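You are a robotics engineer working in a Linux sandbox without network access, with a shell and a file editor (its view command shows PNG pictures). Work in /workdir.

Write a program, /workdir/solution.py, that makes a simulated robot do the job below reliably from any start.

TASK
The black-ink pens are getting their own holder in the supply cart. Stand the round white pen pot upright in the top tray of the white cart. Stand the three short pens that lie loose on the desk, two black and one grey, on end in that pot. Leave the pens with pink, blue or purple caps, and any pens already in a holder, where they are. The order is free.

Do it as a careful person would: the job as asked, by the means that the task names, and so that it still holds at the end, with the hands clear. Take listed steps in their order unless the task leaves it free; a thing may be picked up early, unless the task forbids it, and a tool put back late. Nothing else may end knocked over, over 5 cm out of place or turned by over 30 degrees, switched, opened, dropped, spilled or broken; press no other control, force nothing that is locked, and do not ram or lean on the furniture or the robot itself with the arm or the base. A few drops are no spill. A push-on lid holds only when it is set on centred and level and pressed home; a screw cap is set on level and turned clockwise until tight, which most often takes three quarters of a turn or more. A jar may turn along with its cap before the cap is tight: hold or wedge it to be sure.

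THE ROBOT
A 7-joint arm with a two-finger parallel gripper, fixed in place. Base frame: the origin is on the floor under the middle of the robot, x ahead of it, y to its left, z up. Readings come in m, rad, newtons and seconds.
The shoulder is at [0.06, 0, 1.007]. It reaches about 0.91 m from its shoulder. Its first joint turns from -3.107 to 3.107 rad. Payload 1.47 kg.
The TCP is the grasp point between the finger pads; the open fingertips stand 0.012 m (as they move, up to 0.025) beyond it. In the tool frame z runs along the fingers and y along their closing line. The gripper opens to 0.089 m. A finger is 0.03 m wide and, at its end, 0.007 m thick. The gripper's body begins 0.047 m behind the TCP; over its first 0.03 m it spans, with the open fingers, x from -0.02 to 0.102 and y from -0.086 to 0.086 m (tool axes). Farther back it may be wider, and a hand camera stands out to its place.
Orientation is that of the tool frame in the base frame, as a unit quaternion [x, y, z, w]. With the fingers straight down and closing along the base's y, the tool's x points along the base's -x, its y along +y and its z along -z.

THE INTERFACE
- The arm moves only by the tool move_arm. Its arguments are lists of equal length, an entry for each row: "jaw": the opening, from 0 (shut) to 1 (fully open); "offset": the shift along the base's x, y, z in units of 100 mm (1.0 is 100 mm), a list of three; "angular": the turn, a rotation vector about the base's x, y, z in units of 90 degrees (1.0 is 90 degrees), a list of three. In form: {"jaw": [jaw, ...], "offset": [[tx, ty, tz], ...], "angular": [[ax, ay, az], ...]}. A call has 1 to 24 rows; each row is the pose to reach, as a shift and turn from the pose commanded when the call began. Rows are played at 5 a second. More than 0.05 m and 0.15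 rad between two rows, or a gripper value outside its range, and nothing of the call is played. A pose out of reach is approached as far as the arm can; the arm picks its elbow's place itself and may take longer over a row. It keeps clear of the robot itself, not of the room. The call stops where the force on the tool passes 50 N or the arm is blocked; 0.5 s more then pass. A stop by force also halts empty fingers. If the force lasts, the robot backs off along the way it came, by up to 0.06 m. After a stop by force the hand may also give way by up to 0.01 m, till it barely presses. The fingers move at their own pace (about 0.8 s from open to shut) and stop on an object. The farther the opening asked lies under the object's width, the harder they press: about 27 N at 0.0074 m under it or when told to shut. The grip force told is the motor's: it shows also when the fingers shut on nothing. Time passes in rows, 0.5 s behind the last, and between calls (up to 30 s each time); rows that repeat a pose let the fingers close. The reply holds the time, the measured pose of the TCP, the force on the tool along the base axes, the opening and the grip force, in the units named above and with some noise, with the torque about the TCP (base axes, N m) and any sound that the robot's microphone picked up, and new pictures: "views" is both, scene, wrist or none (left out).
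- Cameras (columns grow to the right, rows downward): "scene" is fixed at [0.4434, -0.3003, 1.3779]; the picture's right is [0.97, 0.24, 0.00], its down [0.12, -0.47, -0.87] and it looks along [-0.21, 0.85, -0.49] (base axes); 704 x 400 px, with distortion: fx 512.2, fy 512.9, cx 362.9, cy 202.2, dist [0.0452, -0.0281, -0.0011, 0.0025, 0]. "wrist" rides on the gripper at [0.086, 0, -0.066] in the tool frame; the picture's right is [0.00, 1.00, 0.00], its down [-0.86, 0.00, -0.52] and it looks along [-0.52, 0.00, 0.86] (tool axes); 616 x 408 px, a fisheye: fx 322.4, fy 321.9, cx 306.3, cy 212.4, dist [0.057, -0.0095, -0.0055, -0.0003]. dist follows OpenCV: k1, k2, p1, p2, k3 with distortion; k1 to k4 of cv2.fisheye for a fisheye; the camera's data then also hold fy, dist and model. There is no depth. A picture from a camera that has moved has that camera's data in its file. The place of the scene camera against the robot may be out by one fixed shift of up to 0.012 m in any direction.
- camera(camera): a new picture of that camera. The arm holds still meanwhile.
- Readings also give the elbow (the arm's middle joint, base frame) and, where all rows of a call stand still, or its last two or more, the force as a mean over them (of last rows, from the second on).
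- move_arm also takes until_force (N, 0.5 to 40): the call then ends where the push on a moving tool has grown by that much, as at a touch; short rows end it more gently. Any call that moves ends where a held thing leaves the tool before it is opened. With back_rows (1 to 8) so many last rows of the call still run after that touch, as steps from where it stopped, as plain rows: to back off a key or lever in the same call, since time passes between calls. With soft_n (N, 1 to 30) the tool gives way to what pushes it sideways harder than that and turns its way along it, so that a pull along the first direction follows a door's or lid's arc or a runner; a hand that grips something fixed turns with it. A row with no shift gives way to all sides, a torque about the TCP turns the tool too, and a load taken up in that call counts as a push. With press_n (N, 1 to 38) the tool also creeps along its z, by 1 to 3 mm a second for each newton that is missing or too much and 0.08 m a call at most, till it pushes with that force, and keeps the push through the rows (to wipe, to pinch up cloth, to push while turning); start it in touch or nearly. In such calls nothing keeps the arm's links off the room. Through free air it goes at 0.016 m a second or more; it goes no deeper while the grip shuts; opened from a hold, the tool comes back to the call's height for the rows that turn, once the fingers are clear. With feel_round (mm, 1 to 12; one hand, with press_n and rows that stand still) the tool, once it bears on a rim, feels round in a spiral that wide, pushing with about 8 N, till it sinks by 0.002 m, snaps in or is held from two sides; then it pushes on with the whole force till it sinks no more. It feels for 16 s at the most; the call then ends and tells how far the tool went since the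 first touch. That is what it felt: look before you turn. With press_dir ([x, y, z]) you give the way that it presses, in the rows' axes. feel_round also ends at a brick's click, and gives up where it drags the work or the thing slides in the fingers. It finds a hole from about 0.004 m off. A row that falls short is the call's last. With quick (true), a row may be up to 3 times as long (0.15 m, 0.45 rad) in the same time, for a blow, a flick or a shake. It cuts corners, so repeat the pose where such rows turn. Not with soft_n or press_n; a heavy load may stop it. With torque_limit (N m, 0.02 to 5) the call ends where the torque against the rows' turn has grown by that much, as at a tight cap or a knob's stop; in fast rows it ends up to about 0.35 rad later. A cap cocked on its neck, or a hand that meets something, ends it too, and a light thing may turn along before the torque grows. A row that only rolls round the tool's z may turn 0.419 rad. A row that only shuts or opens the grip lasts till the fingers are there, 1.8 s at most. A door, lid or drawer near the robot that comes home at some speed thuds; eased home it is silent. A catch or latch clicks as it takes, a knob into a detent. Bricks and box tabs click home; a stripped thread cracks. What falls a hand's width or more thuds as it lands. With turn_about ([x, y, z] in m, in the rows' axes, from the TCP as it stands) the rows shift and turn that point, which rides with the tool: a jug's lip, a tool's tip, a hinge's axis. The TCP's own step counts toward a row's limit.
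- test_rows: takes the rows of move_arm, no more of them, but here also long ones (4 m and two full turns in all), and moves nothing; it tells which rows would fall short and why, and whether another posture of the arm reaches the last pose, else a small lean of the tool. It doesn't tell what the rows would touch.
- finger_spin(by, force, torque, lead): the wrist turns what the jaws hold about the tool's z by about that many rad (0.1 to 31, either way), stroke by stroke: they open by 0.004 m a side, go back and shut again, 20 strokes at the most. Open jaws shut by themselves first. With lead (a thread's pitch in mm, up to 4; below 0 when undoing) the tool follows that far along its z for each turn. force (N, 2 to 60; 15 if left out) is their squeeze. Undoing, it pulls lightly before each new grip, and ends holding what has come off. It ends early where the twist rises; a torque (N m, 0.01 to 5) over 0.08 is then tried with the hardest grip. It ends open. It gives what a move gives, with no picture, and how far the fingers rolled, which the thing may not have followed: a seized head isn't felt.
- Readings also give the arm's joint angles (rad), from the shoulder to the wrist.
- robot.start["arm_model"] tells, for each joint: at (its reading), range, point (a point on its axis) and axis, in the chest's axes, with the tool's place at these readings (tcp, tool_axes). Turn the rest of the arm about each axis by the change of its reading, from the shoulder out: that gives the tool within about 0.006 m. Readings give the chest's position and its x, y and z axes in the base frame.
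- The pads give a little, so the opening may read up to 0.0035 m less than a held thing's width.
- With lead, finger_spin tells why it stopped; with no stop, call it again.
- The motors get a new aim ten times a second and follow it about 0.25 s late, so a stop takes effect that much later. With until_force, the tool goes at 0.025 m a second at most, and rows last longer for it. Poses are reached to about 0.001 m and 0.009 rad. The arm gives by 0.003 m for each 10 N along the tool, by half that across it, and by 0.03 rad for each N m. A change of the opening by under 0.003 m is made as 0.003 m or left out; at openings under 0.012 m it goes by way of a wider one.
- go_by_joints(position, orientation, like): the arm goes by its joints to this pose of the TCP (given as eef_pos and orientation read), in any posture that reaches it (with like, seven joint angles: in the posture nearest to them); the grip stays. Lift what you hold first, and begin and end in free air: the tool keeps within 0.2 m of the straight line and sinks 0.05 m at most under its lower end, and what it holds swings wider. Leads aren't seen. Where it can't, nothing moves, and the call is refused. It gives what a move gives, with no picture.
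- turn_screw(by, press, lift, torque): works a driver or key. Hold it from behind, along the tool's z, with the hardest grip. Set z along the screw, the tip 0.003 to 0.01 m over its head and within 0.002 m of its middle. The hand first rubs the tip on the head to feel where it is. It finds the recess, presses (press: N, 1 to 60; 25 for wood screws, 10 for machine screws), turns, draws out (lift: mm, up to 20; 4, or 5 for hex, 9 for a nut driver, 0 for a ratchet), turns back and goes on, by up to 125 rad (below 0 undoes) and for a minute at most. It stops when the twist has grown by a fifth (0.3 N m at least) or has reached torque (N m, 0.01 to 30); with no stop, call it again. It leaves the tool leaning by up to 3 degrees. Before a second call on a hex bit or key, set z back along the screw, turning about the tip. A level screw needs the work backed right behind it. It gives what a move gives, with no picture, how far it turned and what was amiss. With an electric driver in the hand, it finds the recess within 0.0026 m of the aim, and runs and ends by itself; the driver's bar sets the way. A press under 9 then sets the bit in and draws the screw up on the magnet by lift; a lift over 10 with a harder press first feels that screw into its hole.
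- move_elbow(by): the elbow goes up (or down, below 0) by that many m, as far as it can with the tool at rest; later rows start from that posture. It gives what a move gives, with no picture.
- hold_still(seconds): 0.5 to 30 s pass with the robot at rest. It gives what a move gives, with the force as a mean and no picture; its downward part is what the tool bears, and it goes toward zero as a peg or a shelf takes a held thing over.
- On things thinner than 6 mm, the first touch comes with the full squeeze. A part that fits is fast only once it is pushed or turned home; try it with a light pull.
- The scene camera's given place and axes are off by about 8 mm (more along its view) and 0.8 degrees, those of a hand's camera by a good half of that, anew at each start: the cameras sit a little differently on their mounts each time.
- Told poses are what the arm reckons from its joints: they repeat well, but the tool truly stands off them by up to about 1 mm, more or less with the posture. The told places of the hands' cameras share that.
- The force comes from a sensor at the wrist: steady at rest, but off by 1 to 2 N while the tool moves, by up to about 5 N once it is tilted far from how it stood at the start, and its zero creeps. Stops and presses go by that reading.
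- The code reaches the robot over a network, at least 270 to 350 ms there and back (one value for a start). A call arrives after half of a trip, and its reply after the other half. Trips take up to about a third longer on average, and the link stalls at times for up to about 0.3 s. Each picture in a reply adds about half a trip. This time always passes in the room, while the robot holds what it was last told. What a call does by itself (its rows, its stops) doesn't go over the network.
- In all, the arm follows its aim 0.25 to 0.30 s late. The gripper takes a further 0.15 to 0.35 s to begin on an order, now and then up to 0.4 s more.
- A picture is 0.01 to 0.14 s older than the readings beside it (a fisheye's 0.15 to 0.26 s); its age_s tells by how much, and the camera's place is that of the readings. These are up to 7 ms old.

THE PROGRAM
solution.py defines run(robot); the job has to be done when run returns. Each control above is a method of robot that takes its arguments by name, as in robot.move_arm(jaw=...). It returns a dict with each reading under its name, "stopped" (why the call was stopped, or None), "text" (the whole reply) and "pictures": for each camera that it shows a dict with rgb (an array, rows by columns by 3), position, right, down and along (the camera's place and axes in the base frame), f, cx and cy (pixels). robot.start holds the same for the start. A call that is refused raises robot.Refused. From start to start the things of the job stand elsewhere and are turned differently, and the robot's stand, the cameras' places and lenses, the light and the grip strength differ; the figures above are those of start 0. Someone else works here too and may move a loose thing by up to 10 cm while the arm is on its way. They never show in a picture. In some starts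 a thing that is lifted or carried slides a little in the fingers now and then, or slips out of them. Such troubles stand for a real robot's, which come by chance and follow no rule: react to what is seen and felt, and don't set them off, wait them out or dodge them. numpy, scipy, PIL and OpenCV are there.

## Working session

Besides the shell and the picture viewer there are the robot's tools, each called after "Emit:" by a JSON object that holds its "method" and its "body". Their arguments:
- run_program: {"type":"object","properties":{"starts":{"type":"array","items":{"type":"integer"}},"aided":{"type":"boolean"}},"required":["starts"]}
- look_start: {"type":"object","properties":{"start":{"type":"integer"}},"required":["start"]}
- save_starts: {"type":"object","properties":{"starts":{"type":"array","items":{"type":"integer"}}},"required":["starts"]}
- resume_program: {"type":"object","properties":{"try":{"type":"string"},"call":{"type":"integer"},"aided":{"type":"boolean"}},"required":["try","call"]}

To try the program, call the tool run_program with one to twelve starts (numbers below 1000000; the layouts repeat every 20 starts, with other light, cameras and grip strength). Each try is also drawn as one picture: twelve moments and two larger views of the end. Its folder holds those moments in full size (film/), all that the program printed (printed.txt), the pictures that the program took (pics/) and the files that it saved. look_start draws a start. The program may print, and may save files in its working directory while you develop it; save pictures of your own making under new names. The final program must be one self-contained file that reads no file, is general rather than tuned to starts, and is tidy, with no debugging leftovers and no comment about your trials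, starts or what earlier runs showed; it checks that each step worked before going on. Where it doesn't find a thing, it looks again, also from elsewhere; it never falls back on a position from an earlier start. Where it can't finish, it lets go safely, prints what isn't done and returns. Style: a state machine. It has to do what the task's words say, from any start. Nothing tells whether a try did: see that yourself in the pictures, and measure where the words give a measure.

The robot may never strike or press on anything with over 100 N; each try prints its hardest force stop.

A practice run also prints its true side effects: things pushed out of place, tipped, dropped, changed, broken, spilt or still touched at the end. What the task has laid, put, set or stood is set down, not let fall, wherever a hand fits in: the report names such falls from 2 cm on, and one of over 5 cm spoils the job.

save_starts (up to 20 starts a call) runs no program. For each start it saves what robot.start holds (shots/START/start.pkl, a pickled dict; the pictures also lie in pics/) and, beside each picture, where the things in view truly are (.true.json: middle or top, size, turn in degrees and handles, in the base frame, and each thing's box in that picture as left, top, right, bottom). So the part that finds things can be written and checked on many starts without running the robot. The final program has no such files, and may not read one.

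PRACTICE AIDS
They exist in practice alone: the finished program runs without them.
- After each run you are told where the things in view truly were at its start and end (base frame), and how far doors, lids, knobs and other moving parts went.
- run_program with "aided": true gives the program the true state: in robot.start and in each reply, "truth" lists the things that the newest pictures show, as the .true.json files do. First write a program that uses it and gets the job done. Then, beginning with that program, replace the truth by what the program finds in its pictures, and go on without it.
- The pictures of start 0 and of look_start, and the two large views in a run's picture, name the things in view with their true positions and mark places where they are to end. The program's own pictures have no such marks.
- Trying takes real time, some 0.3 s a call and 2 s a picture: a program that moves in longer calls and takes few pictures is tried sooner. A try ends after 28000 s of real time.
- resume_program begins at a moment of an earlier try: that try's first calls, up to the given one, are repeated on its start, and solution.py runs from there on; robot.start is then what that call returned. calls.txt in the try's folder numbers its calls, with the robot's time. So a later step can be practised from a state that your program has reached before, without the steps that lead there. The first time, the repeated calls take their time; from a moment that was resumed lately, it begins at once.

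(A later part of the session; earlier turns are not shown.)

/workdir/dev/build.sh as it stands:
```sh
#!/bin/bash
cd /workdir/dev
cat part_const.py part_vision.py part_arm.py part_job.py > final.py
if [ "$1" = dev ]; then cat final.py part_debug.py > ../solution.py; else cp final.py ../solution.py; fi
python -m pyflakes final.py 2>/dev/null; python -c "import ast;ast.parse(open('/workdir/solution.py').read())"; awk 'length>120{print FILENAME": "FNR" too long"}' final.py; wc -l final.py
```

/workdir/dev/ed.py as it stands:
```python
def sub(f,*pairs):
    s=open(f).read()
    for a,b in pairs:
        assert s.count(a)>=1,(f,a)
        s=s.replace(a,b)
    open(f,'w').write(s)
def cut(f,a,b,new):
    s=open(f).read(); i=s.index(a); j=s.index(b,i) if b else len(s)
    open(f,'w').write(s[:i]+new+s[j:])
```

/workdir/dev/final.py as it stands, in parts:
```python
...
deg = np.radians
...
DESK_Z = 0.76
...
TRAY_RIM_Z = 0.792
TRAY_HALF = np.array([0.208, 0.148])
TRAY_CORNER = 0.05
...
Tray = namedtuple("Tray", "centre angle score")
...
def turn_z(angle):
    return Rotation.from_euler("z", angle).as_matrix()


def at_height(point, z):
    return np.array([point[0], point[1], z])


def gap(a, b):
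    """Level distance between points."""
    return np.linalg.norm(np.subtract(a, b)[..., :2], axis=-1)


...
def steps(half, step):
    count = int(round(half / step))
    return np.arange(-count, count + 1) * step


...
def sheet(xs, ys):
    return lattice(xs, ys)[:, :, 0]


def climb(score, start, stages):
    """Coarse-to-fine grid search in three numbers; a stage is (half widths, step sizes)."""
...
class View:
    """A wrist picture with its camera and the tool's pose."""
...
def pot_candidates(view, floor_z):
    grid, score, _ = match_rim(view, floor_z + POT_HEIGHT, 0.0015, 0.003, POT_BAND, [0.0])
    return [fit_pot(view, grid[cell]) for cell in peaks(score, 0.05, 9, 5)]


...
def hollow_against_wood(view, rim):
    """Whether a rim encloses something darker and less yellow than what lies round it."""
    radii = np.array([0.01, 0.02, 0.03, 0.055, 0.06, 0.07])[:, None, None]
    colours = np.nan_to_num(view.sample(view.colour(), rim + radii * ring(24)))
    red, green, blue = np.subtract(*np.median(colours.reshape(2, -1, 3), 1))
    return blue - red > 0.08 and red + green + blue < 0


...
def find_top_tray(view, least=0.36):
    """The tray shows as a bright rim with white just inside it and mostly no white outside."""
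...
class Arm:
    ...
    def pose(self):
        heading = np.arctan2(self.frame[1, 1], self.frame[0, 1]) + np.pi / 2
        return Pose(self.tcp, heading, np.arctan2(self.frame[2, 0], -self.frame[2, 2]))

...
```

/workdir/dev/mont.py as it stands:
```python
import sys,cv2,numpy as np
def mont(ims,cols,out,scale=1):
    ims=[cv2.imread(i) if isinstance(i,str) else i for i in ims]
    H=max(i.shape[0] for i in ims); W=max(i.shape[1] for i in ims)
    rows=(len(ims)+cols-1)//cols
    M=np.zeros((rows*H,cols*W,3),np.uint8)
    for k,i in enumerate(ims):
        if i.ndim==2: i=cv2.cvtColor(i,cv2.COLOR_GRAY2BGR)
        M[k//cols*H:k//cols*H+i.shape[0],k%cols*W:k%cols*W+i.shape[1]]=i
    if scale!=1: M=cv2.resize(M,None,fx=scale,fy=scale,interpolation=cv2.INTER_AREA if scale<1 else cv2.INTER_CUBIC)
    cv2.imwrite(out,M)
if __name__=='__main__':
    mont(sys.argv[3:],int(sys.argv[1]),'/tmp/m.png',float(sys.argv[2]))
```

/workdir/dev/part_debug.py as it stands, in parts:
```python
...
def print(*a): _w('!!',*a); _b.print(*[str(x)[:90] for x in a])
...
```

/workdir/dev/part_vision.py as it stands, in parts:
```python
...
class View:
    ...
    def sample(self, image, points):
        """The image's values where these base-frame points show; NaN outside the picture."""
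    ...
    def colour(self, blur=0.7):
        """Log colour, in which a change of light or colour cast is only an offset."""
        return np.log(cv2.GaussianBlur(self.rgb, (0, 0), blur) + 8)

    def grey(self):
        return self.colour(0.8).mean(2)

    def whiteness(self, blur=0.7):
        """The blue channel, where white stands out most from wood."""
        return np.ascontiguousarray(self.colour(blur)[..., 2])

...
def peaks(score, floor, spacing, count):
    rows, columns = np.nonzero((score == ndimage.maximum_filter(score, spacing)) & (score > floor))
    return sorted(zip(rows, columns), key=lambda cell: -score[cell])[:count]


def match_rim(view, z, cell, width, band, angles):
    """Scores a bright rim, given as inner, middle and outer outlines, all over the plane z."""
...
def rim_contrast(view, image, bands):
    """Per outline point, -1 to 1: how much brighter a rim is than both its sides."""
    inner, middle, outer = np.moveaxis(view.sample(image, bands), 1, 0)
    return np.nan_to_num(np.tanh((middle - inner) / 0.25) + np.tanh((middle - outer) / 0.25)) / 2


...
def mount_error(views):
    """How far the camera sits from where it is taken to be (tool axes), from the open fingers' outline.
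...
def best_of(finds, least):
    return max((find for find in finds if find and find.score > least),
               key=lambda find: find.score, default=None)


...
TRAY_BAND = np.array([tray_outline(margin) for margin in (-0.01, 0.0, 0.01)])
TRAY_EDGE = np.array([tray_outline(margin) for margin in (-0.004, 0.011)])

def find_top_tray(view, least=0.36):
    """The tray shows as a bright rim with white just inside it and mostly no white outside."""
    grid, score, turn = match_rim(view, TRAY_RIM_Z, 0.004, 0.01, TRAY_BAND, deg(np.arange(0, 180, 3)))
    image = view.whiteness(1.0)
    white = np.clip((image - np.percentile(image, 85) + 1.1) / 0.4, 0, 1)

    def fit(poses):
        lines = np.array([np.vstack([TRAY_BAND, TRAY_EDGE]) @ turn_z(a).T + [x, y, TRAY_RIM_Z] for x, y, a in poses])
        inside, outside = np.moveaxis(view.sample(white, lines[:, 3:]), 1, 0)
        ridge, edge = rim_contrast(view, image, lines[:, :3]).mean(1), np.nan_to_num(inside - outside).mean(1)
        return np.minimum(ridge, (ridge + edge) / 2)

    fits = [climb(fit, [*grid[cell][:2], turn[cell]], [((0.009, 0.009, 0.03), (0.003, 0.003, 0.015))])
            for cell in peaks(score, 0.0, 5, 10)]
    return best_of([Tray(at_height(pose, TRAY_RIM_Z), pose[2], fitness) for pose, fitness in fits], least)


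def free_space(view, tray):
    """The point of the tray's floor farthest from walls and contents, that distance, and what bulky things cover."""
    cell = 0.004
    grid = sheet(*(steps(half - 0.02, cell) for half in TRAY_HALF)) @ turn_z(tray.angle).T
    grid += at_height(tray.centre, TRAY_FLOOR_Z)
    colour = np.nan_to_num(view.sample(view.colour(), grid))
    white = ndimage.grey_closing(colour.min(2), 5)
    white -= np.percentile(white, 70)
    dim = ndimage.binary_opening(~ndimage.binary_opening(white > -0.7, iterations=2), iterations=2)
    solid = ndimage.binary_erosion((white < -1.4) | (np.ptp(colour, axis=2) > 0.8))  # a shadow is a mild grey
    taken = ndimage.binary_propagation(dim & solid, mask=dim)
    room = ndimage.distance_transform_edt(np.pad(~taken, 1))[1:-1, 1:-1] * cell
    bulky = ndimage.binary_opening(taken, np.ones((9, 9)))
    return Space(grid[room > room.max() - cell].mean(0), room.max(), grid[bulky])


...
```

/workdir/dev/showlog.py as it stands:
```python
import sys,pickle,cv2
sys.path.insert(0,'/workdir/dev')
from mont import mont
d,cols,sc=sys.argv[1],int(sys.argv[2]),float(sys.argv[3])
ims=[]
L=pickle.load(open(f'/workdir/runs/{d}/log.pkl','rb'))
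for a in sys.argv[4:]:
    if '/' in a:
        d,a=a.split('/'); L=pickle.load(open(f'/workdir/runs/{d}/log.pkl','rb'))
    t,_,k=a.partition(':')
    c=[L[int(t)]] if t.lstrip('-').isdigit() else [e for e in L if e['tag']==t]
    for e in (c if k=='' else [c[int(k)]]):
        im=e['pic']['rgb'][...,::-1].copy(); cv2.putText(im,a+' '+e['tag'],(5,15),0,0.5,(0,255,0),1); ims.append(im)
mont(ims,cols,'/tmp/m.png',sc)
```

```bash
cd /workdir/dev && cat > t29.py <<'E'
import pickle,glob,json,numpy as np,cv2,time,sys,re
from multiprocessing import Pool
import final
from final import *
cv2.setNumThreads(1)
def load(f):
    j=json.load(open(f[:-3]+'json')); j['rgb']=cv2.imread(f)[...,::-1]
    A=np.array([j['right'],j['down'],j['along']])
    T=np.array([[0,1,0],[-0.856,0,-0.517],[-0.517,0,0.856]])
    frame=A.T@T
    u,_,vt=np.linalg.svd(frame); frame=u@vt
    return j,frame
def views(d,n=4):
    fs=sorted(glob.glob(d+'/pics/*wrist.png'))[1:1+n]
    err=np.zeros(3)
    return [View(j,np.array(j['position'])-fr@[0.086,0,-0.066],fr,err) for j,fr in map(load,fs)]
def cands(view):
    keep=[]
    b=final.best_of
    final.best_of=lambda finds,least: keep.extend(finds)
    find_top_tray(view,0)
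    final.best_of=b
    return keep
def one(d):
    return d,[[tuple(c) for c in cands(v)] for v in views(d)]
if __name__=='__main__':
    ds=[d for p in ('019','021','023','024','025','026') for d in sorted(glob.glob(f'/workdir/runs/{p}_*'))]
    with Pool(2) as p: R=dict(p.map(one,ds))
    pickle.dump(R,open('/tmp/trays.pkl','wb'))
    print(len(R))
E
time python t29.py
```

```text
72
real	4m50.461s
user	9m13.421s
sys	0m17.641s
```

```bash
cd /workdir/dev && cat > t30.py <<'E'
import pickle,numpy as np
R=pickle.load(open('/tmp/trays.pkl','rb'))
rows=[]
for d,V in R.items():
    best=max((c for v in V for c in v),key=lambda c:c[2])
    t=[max([c[2] for c in v if np.linalg.norm(c[0]-best[0])<0.03],default=0) for v in V]
    f=max(((c[2],c[0][:2].round(2),i) for i,v in enumerate(V) for c in v if np.linalg.norm(c[0]-best[0])>0.06),key=lambda x:x[0])
    rows.append((t[3],d.split('/')[-1],best[0][:2].round(2),np.round(t,2),round(float(f[0]),2),f[1],f[2]))
for r in sorted(rows,key=lambda r:r[0])[:22]: print(*r[1:])
print('false'); 
for r in sorted(rows,key=lambda r:-r[4])[:12]: print(*r[1:])
E
python t30.py
```

```text
023_start74 [0.36 0.42] [0.   0.   0.32 0.  ] 0.3 [0.65 0.03] 2
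019_start43 [ 0.63 -0.1 ] [0.   0.21 0.23 0.22] 0.22 [ 0.65 -0.16] 3
019_start48 [0.57 0.41] [0.   0.22 0.25 0.27] 0.23 [0.66 0.4 ] 1
019_start51 [0.62 0.41] [0.   0.24 0.29 0.31] 0.27 [0.56 0.47] 3
024_start108 [-0.    0.64] [0.   0.43 0.46 0.34] 0.35 [-0.06  0.7 ] 3
021_start1009 [0.   0.55] [0.   0.3  0.37 0.34] 0.28 [0.57 0.31] 0
026_start318 [0.4  0.45] [0.   0.4  0.36 0.34] 0.32 [0.64 0.03] 1
023_start78 [0.39 0.46] [0.   0.23 0.39 0.35] 0.26 [ 0.63 -0.11] 0
026_start313 [0.34 0.43] [0.   0.23 0.4  0.37] 0.27 [0.44 0.42] 1
026_start309 [-0.    0.55] [0.   0.23 0.36 0.37] 0.29 [0.07 0.61] 2
025_start113 [0.34 0.44] [0.   0.   0.35 0.37] 0.3 [ 0.59 -0.13] 0
025_start239 [0.05 0.6 ] [0.   0.34 0.43 0.38] 0.35 [-0.01  0.66] 3
023_start64 [0.05 0.54] [0.   0.18 0.36 0.39] 0.3 [0.11 0.6 ] 2
019_start49 [-0.    0.55] [0.   0.28 0.43 0.39] 0.32 [0.49 0.39] 1
025_start223 [0.39 0.46] [0.   0.35 0.45 0.39] 0.32 [0.39 0.55] 3
021_start1017 [0.04 0.6 ] [0.   0.26 0.47 0.39] 0.3 [0.61 0.36] 0
025_start117 [0.05 0.6 ] [0.   0.35 0.46 0.4 ] 0.34 [0.55 0.42] 0
025_start118 [0.39 0.46] [0.   0.33 0.41 0.4 ] 0.3 [0.39 0.54] 3
019_start40 [-0.01  0.59] [0.   0.   0.27 0.41] 0.31 [0.07 0.65] 2
021_start59 [0.04 0.6 ] [0.   0.35 0.46 0.41] 0.3 [-0.01  0.66] 3
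025_start114 [0.35 0.43] [0.   0.27 0.47 0.42] 0.28 [0.43 0.35] 2
019_start46 [-0.   0.6] [0.33 0.5  0.21 0.42] 0.36 [-0.06  0.66] 1
false
021_start56 [-0.    0.65] [0.   0.36 0.5  0.53] 0.37 [-0.06  0.71] 3
023_start62 [0.43 0.5 ] [0.   0.36 0.52 0.5 ] 0.37 [0.43 0.58] 3
024_start100 [-0.01  0.6 ] [0.   0.47 0.47 0.48] 0.37 [-0.07  0.66] 3
024_start105 [0.04 0.64] [0.   0.38 0.52 0.56] 0.37 [-0.02  0.7 ] 3
024_start107 [0.   0.65] [0.   0.31 0.45 0.55] 0.37 [-0.06  0.71] 3
025_start115 [-0.    0.65] [0.26 0.43 0.53 0.56] 0.37 [-0.07  0.7 ] 2
019_start46 [-0.   0.6] [0.33 0.5  0.21 0.42] 0.36 [-0.06  0.66] 1
021_start1008 [-0.01  0.64] [0.31 0.47 0.53 0.5 ] 0.36 [-0.06  0.71] 3
021_start1012 [0.04 0.65] [0.   0.29 0.51 0.54] 0.36 [-0.02  0.71] 3
023_start66 [0.  0.6] [0.   0.38 0.49 0.5 ] 0.36 [-0.06  0.66] 3
023_start77 [0.04 0.6 ] [0.   0.32 0.49 0.5 ] 0.36 [-0.01  0.66] 3
026_start307 [-0.    0.65] [0.   0.42 0.53 0.58] 0.36 [-0.06  0.71] 3
```

```bash
cd /workdir/dev && cat > t31.py <<'E'
import pickle,numpy as np,glob,re
from t29 import *
R=pickle.load(open('/tmp/trays.pkl','rb'))
lay={}
for d,V in R.items():
    k=int(d.split('start')[-1])%20
    best=max((c for v in V for c in v),key=lambda c:c[2])
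    if k not in lay or best[2]>lay[k][2]: lay[k]=best
print({k:(v[0][:2].round(2).tolist(),round(float(v[2]),2)) for k,v in sorted(lay.items())})
T=[];F=[]
for d,V in R.items():
    k=int(d.split('start')[-1])%20
    for i,(view,cs) in enumerate(zip(views(d),V)):
        g=view.grey(); col=view.colour(1.5)
        rough=cv2.GaussianBlur(abs(g-cv2.GaussianBlur(g,(0,0),3)),(0,0),3)
        for c in cs:
            if c[2]<0.22: continue
            dist=np.linalg.norm(c[0]-lay[k][0])
            grid=sheet(steps(0.16,0.01),steps(0.10,0.01))@turn_z(c[1]).T+c[0]
            r=view.sample(rough,grid); cc=view.sample(col,grid)
            warm=cc[...,0]-cc[...,2]
            f=(c[2],np.nanmedian(r),np.nanpercentile(r,25),np.nanmedian(warm),np.nanpercentile(warm,25),d[-12:],i,c[0][:2].round(2))
            if dist<0.035: T.append(f)
            elif dist>0.2: F.append(f)
pickle.dump((T,F),open('/tmp/tf.pkl','wb'))
for name,S in (('true',T),('false',F)):
    a=np.array([s[:5] for s in S]); print(name,len(a)); print(np.percentile(a,[0,2,10,50,90,98,100],axis=0).round(3))
E
python t31.py
```

```text
{0: ([-0.01, 0.59], 0.53), 1: ([-0.0, 0.55], 0.45), 2: ([0.43, 0.5], 0.52), 3: ([0.39, 0.46], 0.52), 4: ([0.05, 0.55], 0.46), 5: ([0.05, 0.65], 0.59), 6: ([-0.0, 0.6], 0.5), 7: ([-0.0, 0.65], 0.58), 8: ([-0.01, 0.64], 0.53), 9: ([0.01, 0.55], 0.46), 10: ([0.01, 0.64], 0.5), 11: ([0.04, 0.64], 0.54), 12: ([0.05, 0.65], 0.56), 13: ([0.37, 0.42], 0.53), 14: ([0.36, 0.42], 0.5), 15: ([-0.0, 0.65], 0.56), 16: ([-0.0, 0.65], 0.56), 17: ([0.04, 0.59], 0.5), 18: ([0.39, 0.45], 0.47), 19: ([0.05, 0.59], 0.51)}
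true 377
[[ 0.222  0.043  0.024 -0.081 -0.112]
 [ 0.225  0.052  0.029 -0.054 -0.09 ]
 [ 0.251  0.062  0.035 -0.007 -0.034]
 [ 0.34   0.084  0.05   0.068  0.03 ]
 [ 0.5    0.11   0.072  0.137  0.108]
 [ 0.553  0.132  0.086  0.181  0.145]
 [ 0.585  0.149  0.101  0.222  0.179]]
false 359
[[ 0.22   0.011  0.007 -0.02  -0.089]
 [ 0.221  0.012  0.008  0.19   0.026]
 [ 0.224  0.013  0.009  0.257  0.159]
 [ 0.248  0.015  0.01   0.344  0.296]
 [ 0.29   0.023  0.013  0.414  0.374]
 [ 0.318  0.051  0.034  0.558  0.408]
 [ 0.348  0.084  0.041  0.687  0.428]]
```

```bash
cd /workdir/dev && python - <<'E'
import pickle,numpy as np
T,F=pickle.load(open('/tmp/tf.pkl','rb'))
for f in sorted([f for f in F if f[1]>0.03],key=lambda f:-f[0]): print(np.round(f[:5],3),*f[5:])
print()
for f in sorted(T,key=lambda f:f[1])[:8]: print(np.round(f[:5],3),*f[5:])
E
```

```text
[0.32  0.032 0.013 0.341 0.184] 026_start318 1 [0.64 0.03]
[0.299 0.031 0.012 0.342 0.199] 026_start318 1 [0.66 0.05]
[0.259 0.051 0.037 0.553 0.026] /021_start59 2 [0.04 0.31]
[ 0.257  0.036  0.018 -0.02  -0.089] /019_start50 2 [-0.19  0.65]
[0.256 0.046 0.034 0.687 0.138] 025_start225 3 [0.05 0.36]
[0.242 0.034 0.018 0.088 0.033] 026_start305 2 [-0.15  0.66]
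[0.241 0.054 0.039 0.475 0.018] /021_start59 2 [0.08 0.31]
[0.241 0.084 0.027 0.17  0.072] /021_start55 1 [0.2  0.69]
[0.24  0.052 0.038 0.687 0.094] 21_start1012 2 [0.07 0.35]
[0.238 0.045 0.034 0.559 0.056] 025_start117 2 [0.05 0.31]
[0.238 0.045 0.034 0.559 0.056] 025_start117 2 [0.05 0.31]
[0.234 0.052 0.034 0.053 0.013] /023_start61 1 [0.18 0.36]
[0.234 0.036 0.021 0.091 0.037] 026_start305 2 [-0.15  0.65]
[0.233 0.035 0.017 0.347 0.174] 025_start117 1 [0.53 0.36]
[0.232 0.045 0.034 0.586 0.049] 025_start117 2 [0.07 0.31]
[ 0.232  0.049  0.033  0.593 -0.007] 026_start302 2 [0.24 0.27]
[0.229 0.049 0.033 0.275 0.059] 025_start117 2 [0.02 0.31]
[0.226 0.047 0.023 0.099 0.029] /019_start46 2 [-0.22  0.58]
[0.225 0.047 0.034 0.597 0.02 ] 026_start302 2 [0.2  0.31]
[0.224 0.05  0.036 0.241 0.049] 025_start117 2 [0.1  0.31]
[0.224 0.052 0.037 0.623 0.031] /019_start47 1 [0.01 0.35]
[0.221 0.052 0.041 0.555 0.079] 025_start239 2 [0.06 0.31]
[0.221 0.058 0.037 0.062 0.026] /023_start61 1 [0.18 0.31]

[0.275 0.043 0.024 0.098 0.065] /021_start55 2 [-0.03  0.65]
[ 0.308  0.047  0.033  0.066 -0.022] 21_start1008 0 [0.01 0.64]
[0.244 0.048 0.026 0.063 0.019] 21_start1008 1 [-0.03  0.65]
[0.233 0.048 0.037 0.108 0.057] /021_start55 1 [0.01 0.65]
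[0.242 0.049 0.033 0.133 0.034] /021_start52 0 [0.06 0.64]
[0.453 0.05  0.028 0.082 0.055] /021_start55 2 [0.   0.65]
[0.327 0.051 0.028 0.088 0.058] 026_start305 1 [0.05 0.65]
[0.45  0.052 0.029 0.086 0.055] 026_start305 1 [0.05 0.65]
```

```bash
cd /workdir/dev && cat > t32.py <<'E'
import pickle,numpy as np,glob,re
from t29 import *
R=pickle.load(open('/tmp/trays.pkl','rb'))
lay={}
for d,V in R.items():
    k=int(d.split('start')[-1])%20
    best=max((c for v in V for c in v),key=lambda c:c[2])
    if k not in lay or best[2]>lay[k][2]: lay[k]=best
def fitness(view):
    image = view.whiteness(1.0)
    white = np.clip((image - np.percentile(image, 85) + 1.1) / 0.4, 0, 1)
    def fit(poses):
        lines = np.array([np.vstack([TRAY_BAND, TRAY_EDGE]) @ turn_z(a).T + [x, y, TRAY_RIM_Z] for x, y, a in poses])
        inside, outside = np.moveaxis(view.sample(white, lines[:, 3:]), 1, 0)
        ridge, edge = rim_contrast(view, image, lines[:, :3]).mean(1), np.nan_to_num(inside - outside).mean(1)
        return np.minimum(ridge, (ridge + edge) / 2)
    return fit
def one(d):
    V=R[d]; k=int(d.split('start')[-1])%20
    vs=views(d); vs[0].mount_error+=mount_error(vs[:3])
    fs=[fitness(v) for v in vs]
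    out=[]
    for i,cs in enumerate(V):
        g=vs[i].grey(); rough=cv2.GaussianBlur(abs(g-cv2.GaussianBlur(g,(0,0),3)),(0,0),3)
        for c in sorted(cs,key=lambda c:-c[2])[:4]:
            p,s=climb(fs[i],[*c[0][:2],c[1]],[((0.006,0.006,0.015),(0.003,0.003,0.015))])
            al=np.array([f([p])[0] for f in fs])
            grid=sheet(steps(0.16,0.01),steps(0.10,0.01))@turn_z(c[1]).T+c[0]
            out.append((i,np.linalg.norm(c[0]-lay[k][0]),al,np.nanmedian(vs[i].sample(rough,grid)),p))
    return d,out
if __name__=='__main__':
    with Pool(2) as p: O=dict(p.map(one,list(R)))
    pickle.dump(O,open('/tmp/trays2.pkl','wb'))
E
time python t32.py; cat > t33.py <<'E'
import pickle,numpy as np
O=pickle.load(open('/tmp/trays2.pkl','rb'))
rows=[]
for d,out in O.items():
    def sc(o): return (o[2][o[0]]+np.delete(o[2],o[0]).max())/2
    t=max([o for o in out if o[0]==3 and o[1]<0.035],key=sc,default=None)
    f=max([o for o in out if o[1]>0.06 and o[3]>0.035],key=sc,default=None)
    rows.append((sc(t) if t else 0,sc(f) if f else 0,d[-13:],t and t[2].round(2),f and (f[0],f[2].round(2),round(f[1],2))))
for r in sorted(rows,key=lambda r:r[0])[:14]: print(round(r[0],2),round(r[1],2),*r[2:])
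print()
for r in sorted(rows,key=lambda r:-r[1])[:10]: print(round(r[0],2),round(r[1],2),*r[2:])
E
python t33.py
```

```text
0 0.06 s/019_start43 None (0, array([ 0.11,  0.01,  0.  , -0.04], dtype=float32), np.float64(1.01))
0 0.06 s/019_start48 None (0, array([ 0.11, -0.04,  0.  , -0.05], dtype=float32), np.float64(0.83))
0 0.07 s/019_start51 None (0, array([ 0.11, -0.16,  0.01,  0.04], dtype=float32), np.float64(1.01))
0 0.03 s/023_start74 None (0, array([ 0.12, -0.16, -0.05, -0.13], dtype=float32), np.float64(1.01))
0.25 0.21 s/019_start42 [-0.02 -0.02  0.02  0.48] (3, array([0.  , 0.02, 0.09, 0.33], dtype=float32), np.float64(0.08))
0.26 0.23 s/019_start45 [ 0.   -0.09 -0.1   0.52] (3, array([ 0.  , -0.01,  0.12,  0.35], dtype=float32), np.float64(0.09))
0.33 0.24 /025_start113 [-0.04  0.07  0.27  0.38] (2, array([-0.07, -0.03,  0.29,  0.19], dtype=float32), np.float64(0.07))
0.36 0.2 021_start1009 [-0.11  0.03  0.37  0.34] (2, array([ 0.01, -0.05,  0.26,  0.14], dtype=float32), np.float64(0.09))
0.36 0.27 /026_start309 [-0.03 -0.11  0.32  0.4 ] (3, array([ 0.01, -0.02,  0.25,  0.29], dtype=float32), np.float64(0.09))
0.36 0.16 s/019_start41 [-0.1   0.05  0.32  0.41] (1, array([ 0.02,  0.24,  0.09, -0.03], dtype=float32), np.float64(0.09))
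0.37 0.2 s/023_start78 [-0.01  0.03  0.39  0.34] (2, array([0.01, 0.05, 0.23, 0.17], dtype=float32), np.float64(0.11))
0.38 0.24 /026_start313 [-0.03  0.13  0.41  0.35] (2, array([-0.03,  0.04,  0.3 ,  0.18], dtype=float32), np.float64(0.07))
0.38 0.22 /025_start116 [-0.03  0.04  0.2   0.55] (2, array([-0.08, -0.02,  0.32,  0.12], dtype=float32), np.float64(0.09))
0.39 0.25 /025_start118 [-0.07 -0.    0.38  0.4 ] (3, array([-0.03,  0.06,  0.21,  0.29], dtype=float32), np.float64(0.09))

0.55 0.36 /026_start307 [-0.14  0.14  0.53  0.56] (2, array([-0.03,  0.13,  0.35,  0.36], dtype=float32), np.float64(0.08))
0.5 0.35 /026_start302 [-0.02  0.06  0.52  0.48] (3, array([-0.  ,  0.06,  0.36,  0.35], dtype=float32), np.float64(0.09))
0.55 0.35 /024_start108 [-0.    0.19  0.53  0.57] (2, array([0.04, 0.13, 0.36, 0.33], dtype=float32), np.float64(0.08))
0.48 0.34 /026_start317 [-0.1   0.21  0.47  0.49] (3, array([0.07, 0.16, 0.33, 0.35], dtype=float32), np.float64(0.08))
0.54 0.33 s/023_start62 [0.   0.11 0.53 0.55] (3, array([-0.02,  0.12,  0.3 ,  0.37], dtype=float32), np.float64(0.09))
0.51 0.33 /025_start239 [-0.09  0.05  0.5   0.51] (3, array([-0.03, -0.  ,  0.32,  0.35], dtype=float32), np.float64(0.09))
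0.51 0.33 021_start1012 [-0.05  0.14  0.49  0.53] (3, array([-0.02,  0.15,  0.3 ,  0.36], dtype=float32), np.float64(0.09))
0.52 0.33 /025_start115 [0.1  0.35 0.49 0.56] (1, array([0.1 , 0.32, 0.22, 0.34], dtype=float32), np.float64(0.08))
0.48 0.32 /025_start117 [-0.07  0.04  0.47  0.5 ] (2, array([0.  , 0.08, 0.34, 0.3 ], dtype=float32), np.float64(0.06))
0.45 0.32 s/019_start50 [-0.13  0.37  0.36  0.54] (3, array([0.01, 0.28, 0.25, 0.36], dtype=float32), np.float64(0.09))
real	0m47.240s
user	1m15.833s
sys	0m3.810s
```

```bash
cd /workdir/dev && python - <<'E'
from ed import *
cut('part_vision.py','def find_top_tray(view','def free_space','''def find_top_tray(view, least=0.3):
    """The tray shows as a bright rim with white just inside it and mostly no white outside, round a busy pattern."""
    grid, score, turn = match_rim(view, TRAY_RIM_Z, 0.004, 0.01, TRAY_BAND, deg(np.arange(0, 180, 3)))
    image, grey = view.whiteness(1.0), view.grey()
    white = np.clip((image - np.percentile(image, 85) + 1.1) / 0.4, 0, 1)
    busy = cv2.GaussianBlur(abs(grey - cv2.GaussianBlur(grey, (0, 0), 3)), (0, 0), 3)
    opening = sheet(*(steps(half - TRAY_CORNER, 0.01) for half in TRAY_HALF))

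    def fit(poses):
        lines = np.array([np.vstack([TRAY_BAND, TRAY_EDGE]) @ turn_z(a).T + [x, y, TRAY_RIM_Z] for x, y, a in poses])
        inside, outside = np.moveaxis(view.sample(white, lines[:, 3:]), 1, 0)
        ridge, edge = rim_contrast(view, image, lines[:, :3]).mean(1), np.nan_to_num(inside - outside).mean(1)
        return np.minimum(ridge, (ridge + edge) / 2)

    guesses = [[*grid[cell][:2], turn[cell]] for cell in peaks(score, 0.0, 5, 30)
               if np.mean(view.sample(busy, grid[cell] + opening @ turn_z(turn[cell]).T) > 0.035) > 0.45]
    fits = [climb(fit, guess, [((0.009, 0.009, 0.03), (0.003, 0.003, 0.015))] * 2) for guess in guesses[:8]]
    return best_of([Tray(at_height(pose, TRAY_RIM_Z), pose[2], fitness) for pose, fitness in fits], least)


''')
E
./build.sh dev; cat > t34.py <<'E'
import pickle,numpy as np,glob,re,time
from t29 import *
R=pickle.load(open('/tmp/trays.pkl','rb'))
lay={}
for d,V in R.items():
    k=int(d.split('start')[-1])%20
    best=max((c for v in V for c in v),key=lambda c:c[2])
    if k not in lay or best[2]>lay[k][2]: lay[k]=best
def one(d):
    k=int(d.split('start')[-1])%20
    vs=views(d); vs[0].mount_error+=mount_error(vs[:3]); out=[]
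    for v in vs:
        t=find_top_tray(v,0.0)
        out.append((round(float(t.score),2),round(float(gap(t.centre,lay[k][0])),3)) if t else (0,9))
    return d,out
if __name__=='__main__':
    with Pool(2) as p: O=dict(p.map(one,list(R)))
    pickle.dump(O,open('/tmp/trays3.pkl','wb'))
    for d,o in sorted(O.items(),key=lambda x:x[1][3][0])[:16]: print(d[-13:],o)
    print('wrong', sorted([(s,g,d[-13:],i) for d,o in O.items() for i,(s,g) in enumerate(o) if g>0.04 and s>0.24],reverse=True))
E
time python t34.py
```

```text
1137 final.py
s/023_start74 [(0.11, 1.014), (0.16, 0.312), (0.27, 0.003), (0.14, 0.212)]
s/019_start48 [(0.12, 1.051), (0.13, 1.005), (0.29, 0.019), (0.19, 0.378)]
s/019_start43 [(0.11, 1.011), (0.1, 0.757), (0.14, 0.254), (0.21, 0.573)]
s/019_start51 [(0.1, 1.006), (0.17, 0.467), (0.22, 0.216), (0.21, 0.168)]
s/023_start78 [(0.1, 0.744), (0.2, 0.01), (0.39, 0.012), (0.35, 0.015)]
/026_start313 [(0.18, 0.087), (0.37, 0.013), (0.42, 0.022), (0.36, 0.021)]
021_start1009 [(0.08, 0.757), (0.32, 0.003), (0.38, 0.007), (0.37, 0.042)]
021_start1017 [(0.2, 0.218), (0.23, 0.214), (0.47, 0.007), (0.4, 0.007)]
/025_start113 [(0.1, 0.76), (0.19, 0.085), (0.44, 0.018), (0.4, 0.022)]
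/025_start118 [(0.21, 0.282), (0.33, 0.002), (0.41, 0.008), (0.4, 0.009)]
/026_start309 [(0.09, 0.944), (0.23, 0.011), (0.39, 0.005), (0.4, 0.008)]
s/019_start41 [(0.17, 0.257), (0.34, 0.01), (0.37, 0.006), (0.41, 0.008)]
s/019_start49 [(0.2, 0.444), (0.24, 0.003), (0.42, 0.013), (0.41, 0.016)]
s/021_start59 [(0.12, 0.304), (0.32, 0.019), (0.48, 0.009), (0.41, 0.01)]
/025_start114 [(0.2, 0.262), (0.2, 0.01), (0.46, 0.014), (0.41, 0.015)]
/025_start223 [(0.16, 0.613), (0.33, 0.0), (0.45, 0.009), (0.41, 0.007)]
wrong [(0.37, 0.042, '021_start1009', 3)]
real	5m43.990s
user	10m38.216s
sys	0m30.367s
```

```bash
cd /workdir/dev && cat > t35.py <<'E'
import pickle,numpy as np,glob,cv2
from multiprocessing import Pool
from final import *
cv2.setNumThreads(1)
def mk(e,err):
    r=e['read']; return View(e['pic'],np.array(r['eef_pos']),Rotation.from_quat(r['orientation']).as_matrix(),err)
def one(f):
    L=pickle.load(open(f,'rb')); out=[]
    for i,e in enumerate(L):
        if e['tag'] in('survey','find_tray','find_pot','grasp_pot','find_pen'):
            v=mk(e,L[-1]['err'])
            c=[p for p in pot_candidates(v,DESK_Z) if p.score>0.55 or hollow_against_wood(v,p.rim)]
            out.append((f.split('/')[-2],i,e['tag'],[(round(float(p.score),2),p.rim[:2].round(3)) for p in sorted(c,key=lambda p:-p.score)]))
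    return out
if __name__=='__main__':
    fs=sorted(glob.glob('/workdir/runs/02[134]*/log.pkl'))+['/workdir/runs/033_start309/log.pkl']
    with Pool(2) as p: O=sum(p.map(one,fs),[])
    pickle.dump(O,open('/tmp/pots.pkl','wb'))
    for o in O:
        c=o[3]
        if c and 0.24<c[0][0]<0.55: print(*o[:3],c[:2])
E
time python t35.py
```

```text
021_start1008 1 survey [(0.48, array([0.425, 0.612]))]
021_start1008 2 survey [(0.4, array([0.425, 0.612])), (0.14, array([0.144, 0.7  ]))]
021_start1009 1 survey [(0.5, array([0.571, 0.529])), (0.21, array([0.302, 0.394]))]
021_start1009 2 survey [(0.46, array([0.572, 0.529]))]
021_start1012 1 survey [(0.53, array([0.482, 0.612]))]
021_start1012 3 survey [(0.48, array([0.479, 0.606])), (0.26, array([0.012, 0.54 ]))]
021_start1012 4 find_tray [(0.36, array([-0.087,  0.556]))]
021_start1012 22 find_pen [(0.26, array([0.282, 0.546]))]
021_start1014 2 survey [(0.54, array([0.786, 0.073])), (0.14, array([0.499, 0.385]))]
021_start1014 3 survey [(0.44, array([0.788, 0.072]))]
021_start1014 10 find_pen [(0.27, array([0.506, 0.282])), (0.12, array([0.566, 0.309]))]
021_start52 1 survey [(0.51, array([0.48 , 0.611]))]
021_start52 2 survey [(0.49, array([0.48 , 0.612]))]
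021_start52 3 survey [(0.34, array([0.479, 0.613])), (0.18, array([0.178, 0.722]))]
021_start53 3 survey [(0.46, array([0.706, 0.159])), (0.2, array([0.509, 0.364]))]
021_start53 4 find_tray [(0.31, array([0.708, 0.158]))]
021_start55 1 survey [(0.42, array([0.562, 0.595]))]
021_start55 2 survey [(0.39, array([0.562, 0.596]))]
021_start55 3 survey [(0.25, array([0.152, 0.632])), (0.14, array([0.107, 0.714]))]
021_start55 5 find_pot [(0.54, array([0.562, 0.595])), (0.2, array([0.166, 0.667]))]
021_start56 3 survey [(0.5, array([0.399, 0.602])), (0.22, array([0.148, 0.666]))]
021_start56 4 find_tray [(0.47, array([0.399, 0.602]))]
021_start58 3 survey [(0.48, array([0.666, 0.176]))]
021_start58 4 find_tray [(0.4, array([0.667, 0.174])), (0.25, array([0.544, 0.43 ]))]
021_start59 13 find_pen [(0.25, array([0.292, 0.484]))]
021_start63 1 survey [(0.46, array([0.783, 0.083])), (0.22, array([0.484, 0.231]))]
021_start63 2 survey [(0.47, array([0.781, 0.084])), (0.13, array([0.534, 0.426]))]
021_start63 3 survey [(0.41, array([0.78 , 0.085]))]
021_start63 10 find_pen [(0.26, array([0.533, 0.286]))]
023_start60 2 survey [(0.52, array([0.49, 0.64])), (0.2, array([0.137, 0.614]))]
023_start61 2 survey [(0.52, array([0.463, 0.621])), (0.18, array([0.107, 0.609]))]
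023_start61 11 find_pen [(0.27, array([0.118, 0.592]))]
023_start62 2 survey [(0.52, array([0.693, 0.18 ])), (0.2, array([0.549, 0.404]))]
023_start62 3 survey [(0.45, array([0.693, 0.178]))]
023_start62 4 find_tray [(0.44, array([0.694, 0.177])), (0.14, array([0.546, 0.461]))]
023_start62 6 grasp_pot [(0.53, array([0.647, 0.125]))]
023_start64 1 survey [(0.45, array([0.577, 0.574])), (0.21, array([0.266, 0.58 ]))]
023_start64 2 survey [(0.54, array([0.577, 0.576]))]
023_start64 3 survey [(0.4, array([0.579, 0.577])), (0.17, array([0.214, 0.561]))]
023_start65 1 survey [(0.5, array([0.591, 0.638])), (0.19, array([0.232, 0.634]))]
023_start65 2 survey [(0.54, array([0.589, 0.635]))]
023_start66 1 survey [(0.49, array([0.559, 0.649])), (0.19, array([0.285, 0.436]))]
023_start66 2 survey [(0.44, array([0.558, 0.649])), (0.18, array([0.139, 0.621]))]
023_start73 3 survey [(0.43, array([0.707, 0.159])), (0.24, array([0.401, 0.252]))]
023_start73 4 find_tray [(0.26, array([0.71 , 0.158])), (0.22, array([0.508, 0.398]))]
023_start74 3 survey [(0.54, array([0.784, 0.073]))]
023_start77 2 survey [(0.54, array([0.574, 0.259]))]
023_start78 2 survey [(0.51, array([0.672, 0.181])), (0.15, array([0.542, 0.42 ]))]
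023_start78 3 survey [(0.44, array([0.67 , 0.181])), (0.25, array([0.43, 0.29]))]
023_start78 4 find_tray [(0.39, array([0.669, 0.18 ])), (0.15, array([0.531, 0.359]))]
023_start78 5 find_tray [(0.5, array([0.672, 0.179]))]
023_start78 6 find_tray [(0.4, array([0.669, 0.18 ])), (0.11, array([0.509, 0.426]))]
023_start78 11 find_pen [(0.29, array([0.475, 0.251]))]
023_start83 1 survey [(0.5, array([0.786, 0.084])), (0.16, array([0.536, 0.426]))]
023_start83 2 survey [(0.41, array([0.787, 0.083]))]
024_start100 1 survey [(0.53, array([0.489, 0.64 ]))]
024_start100 2 survey [(0.44, array([0.489, 0.64 ]))]
024_start100 12 find_pen [(0.25, array([0.121, 0.621]))]
024_start101 9 find_pen [(0.29, array([0.116, 0.595]))]
024_start102 3 survey [(0.47, array([0.691, 0.179])), (0.16, array([0.586, 0.441]))]
024_start102 4 find_tray [(0.47, array([0.691, 0.179]))]
024_start103 3 survey [(0.51, array([0.785, 0.08 ])), (0.2, array([0.517, 0.354]))]
024_start104 1 survey [(0.51, array([0.581, 0.579]))]
024_start104 9 find_pen [(0.25, array([0.262, 0.444])), (0.21, array([0.264, 0.613]))]
024_start105 1 survey [(0.49, array([0.583, 0.63 ])), (0.18, array([0.227, 0.626]))]
024_start105 2 survey [(0.45, array([0.583, 0.631])), (0.14, array([0.188, 0.631]))]
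024_start105 21 find_pen [(0.26, array([0.279, 0.539]))]
024_start106 2 survey [(0.52, array([0.561, 0.652]))]
024_start106 3 survey [(0.45, array([0.562, 0.654])), (0.28, array([0.148, 0.618]))]
024_start107 1 survey [(0.52, array([0.447, 0.658])), (0.16, array([0.207, 0.596]))]
024_start107 3 survey [(0.49, array([0.449, 0.66 ]))]
024_start108 3 survey [(0.49, array([0.424, 0.608]))]
024_start109 9 find_pen [(0.25, array([0.487, 0.133]))]
024_start110 1 survey [(0.53, array([0.398, 0.63 ])), (0.15, array([0.195, 0.601]))]
024_start110 2 survey [(0.54, array([0.398, 0.631]))]
024_start110 3 survey [(0.43, array([0.396, 0.632])), (0.16, array([0.101, 0.716]))]
024_start110 4 find_tray [(0.4, array([0.397, 0.632]))]
033_start309 6 find_pot [(0.26, array([0.17 , 0.648])), (0.16, array([0.03 , 0.598]))]
033_start309 9 find_pot [(0.25, array([0.144, 0.624])), (0.2, array([0.169, 0.635]))]
033_start309 12 find_pot [(0.37, array([-0.15 ,  0.463])), (0.19, array([0.041, 0.607]))]
033_start309 22 grasp_pot [(0.43, array([0.569, 0.527])), (0.16, array([0.474, 0.564]))]
real	1m10.312s
user	1m54.592s
sys	0m13.075s
```

```bash
cd /workdir/dev && python showlog.py 033_start309 2 1 22 023_start62/grasp_pot
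```

```text
(no output)
```

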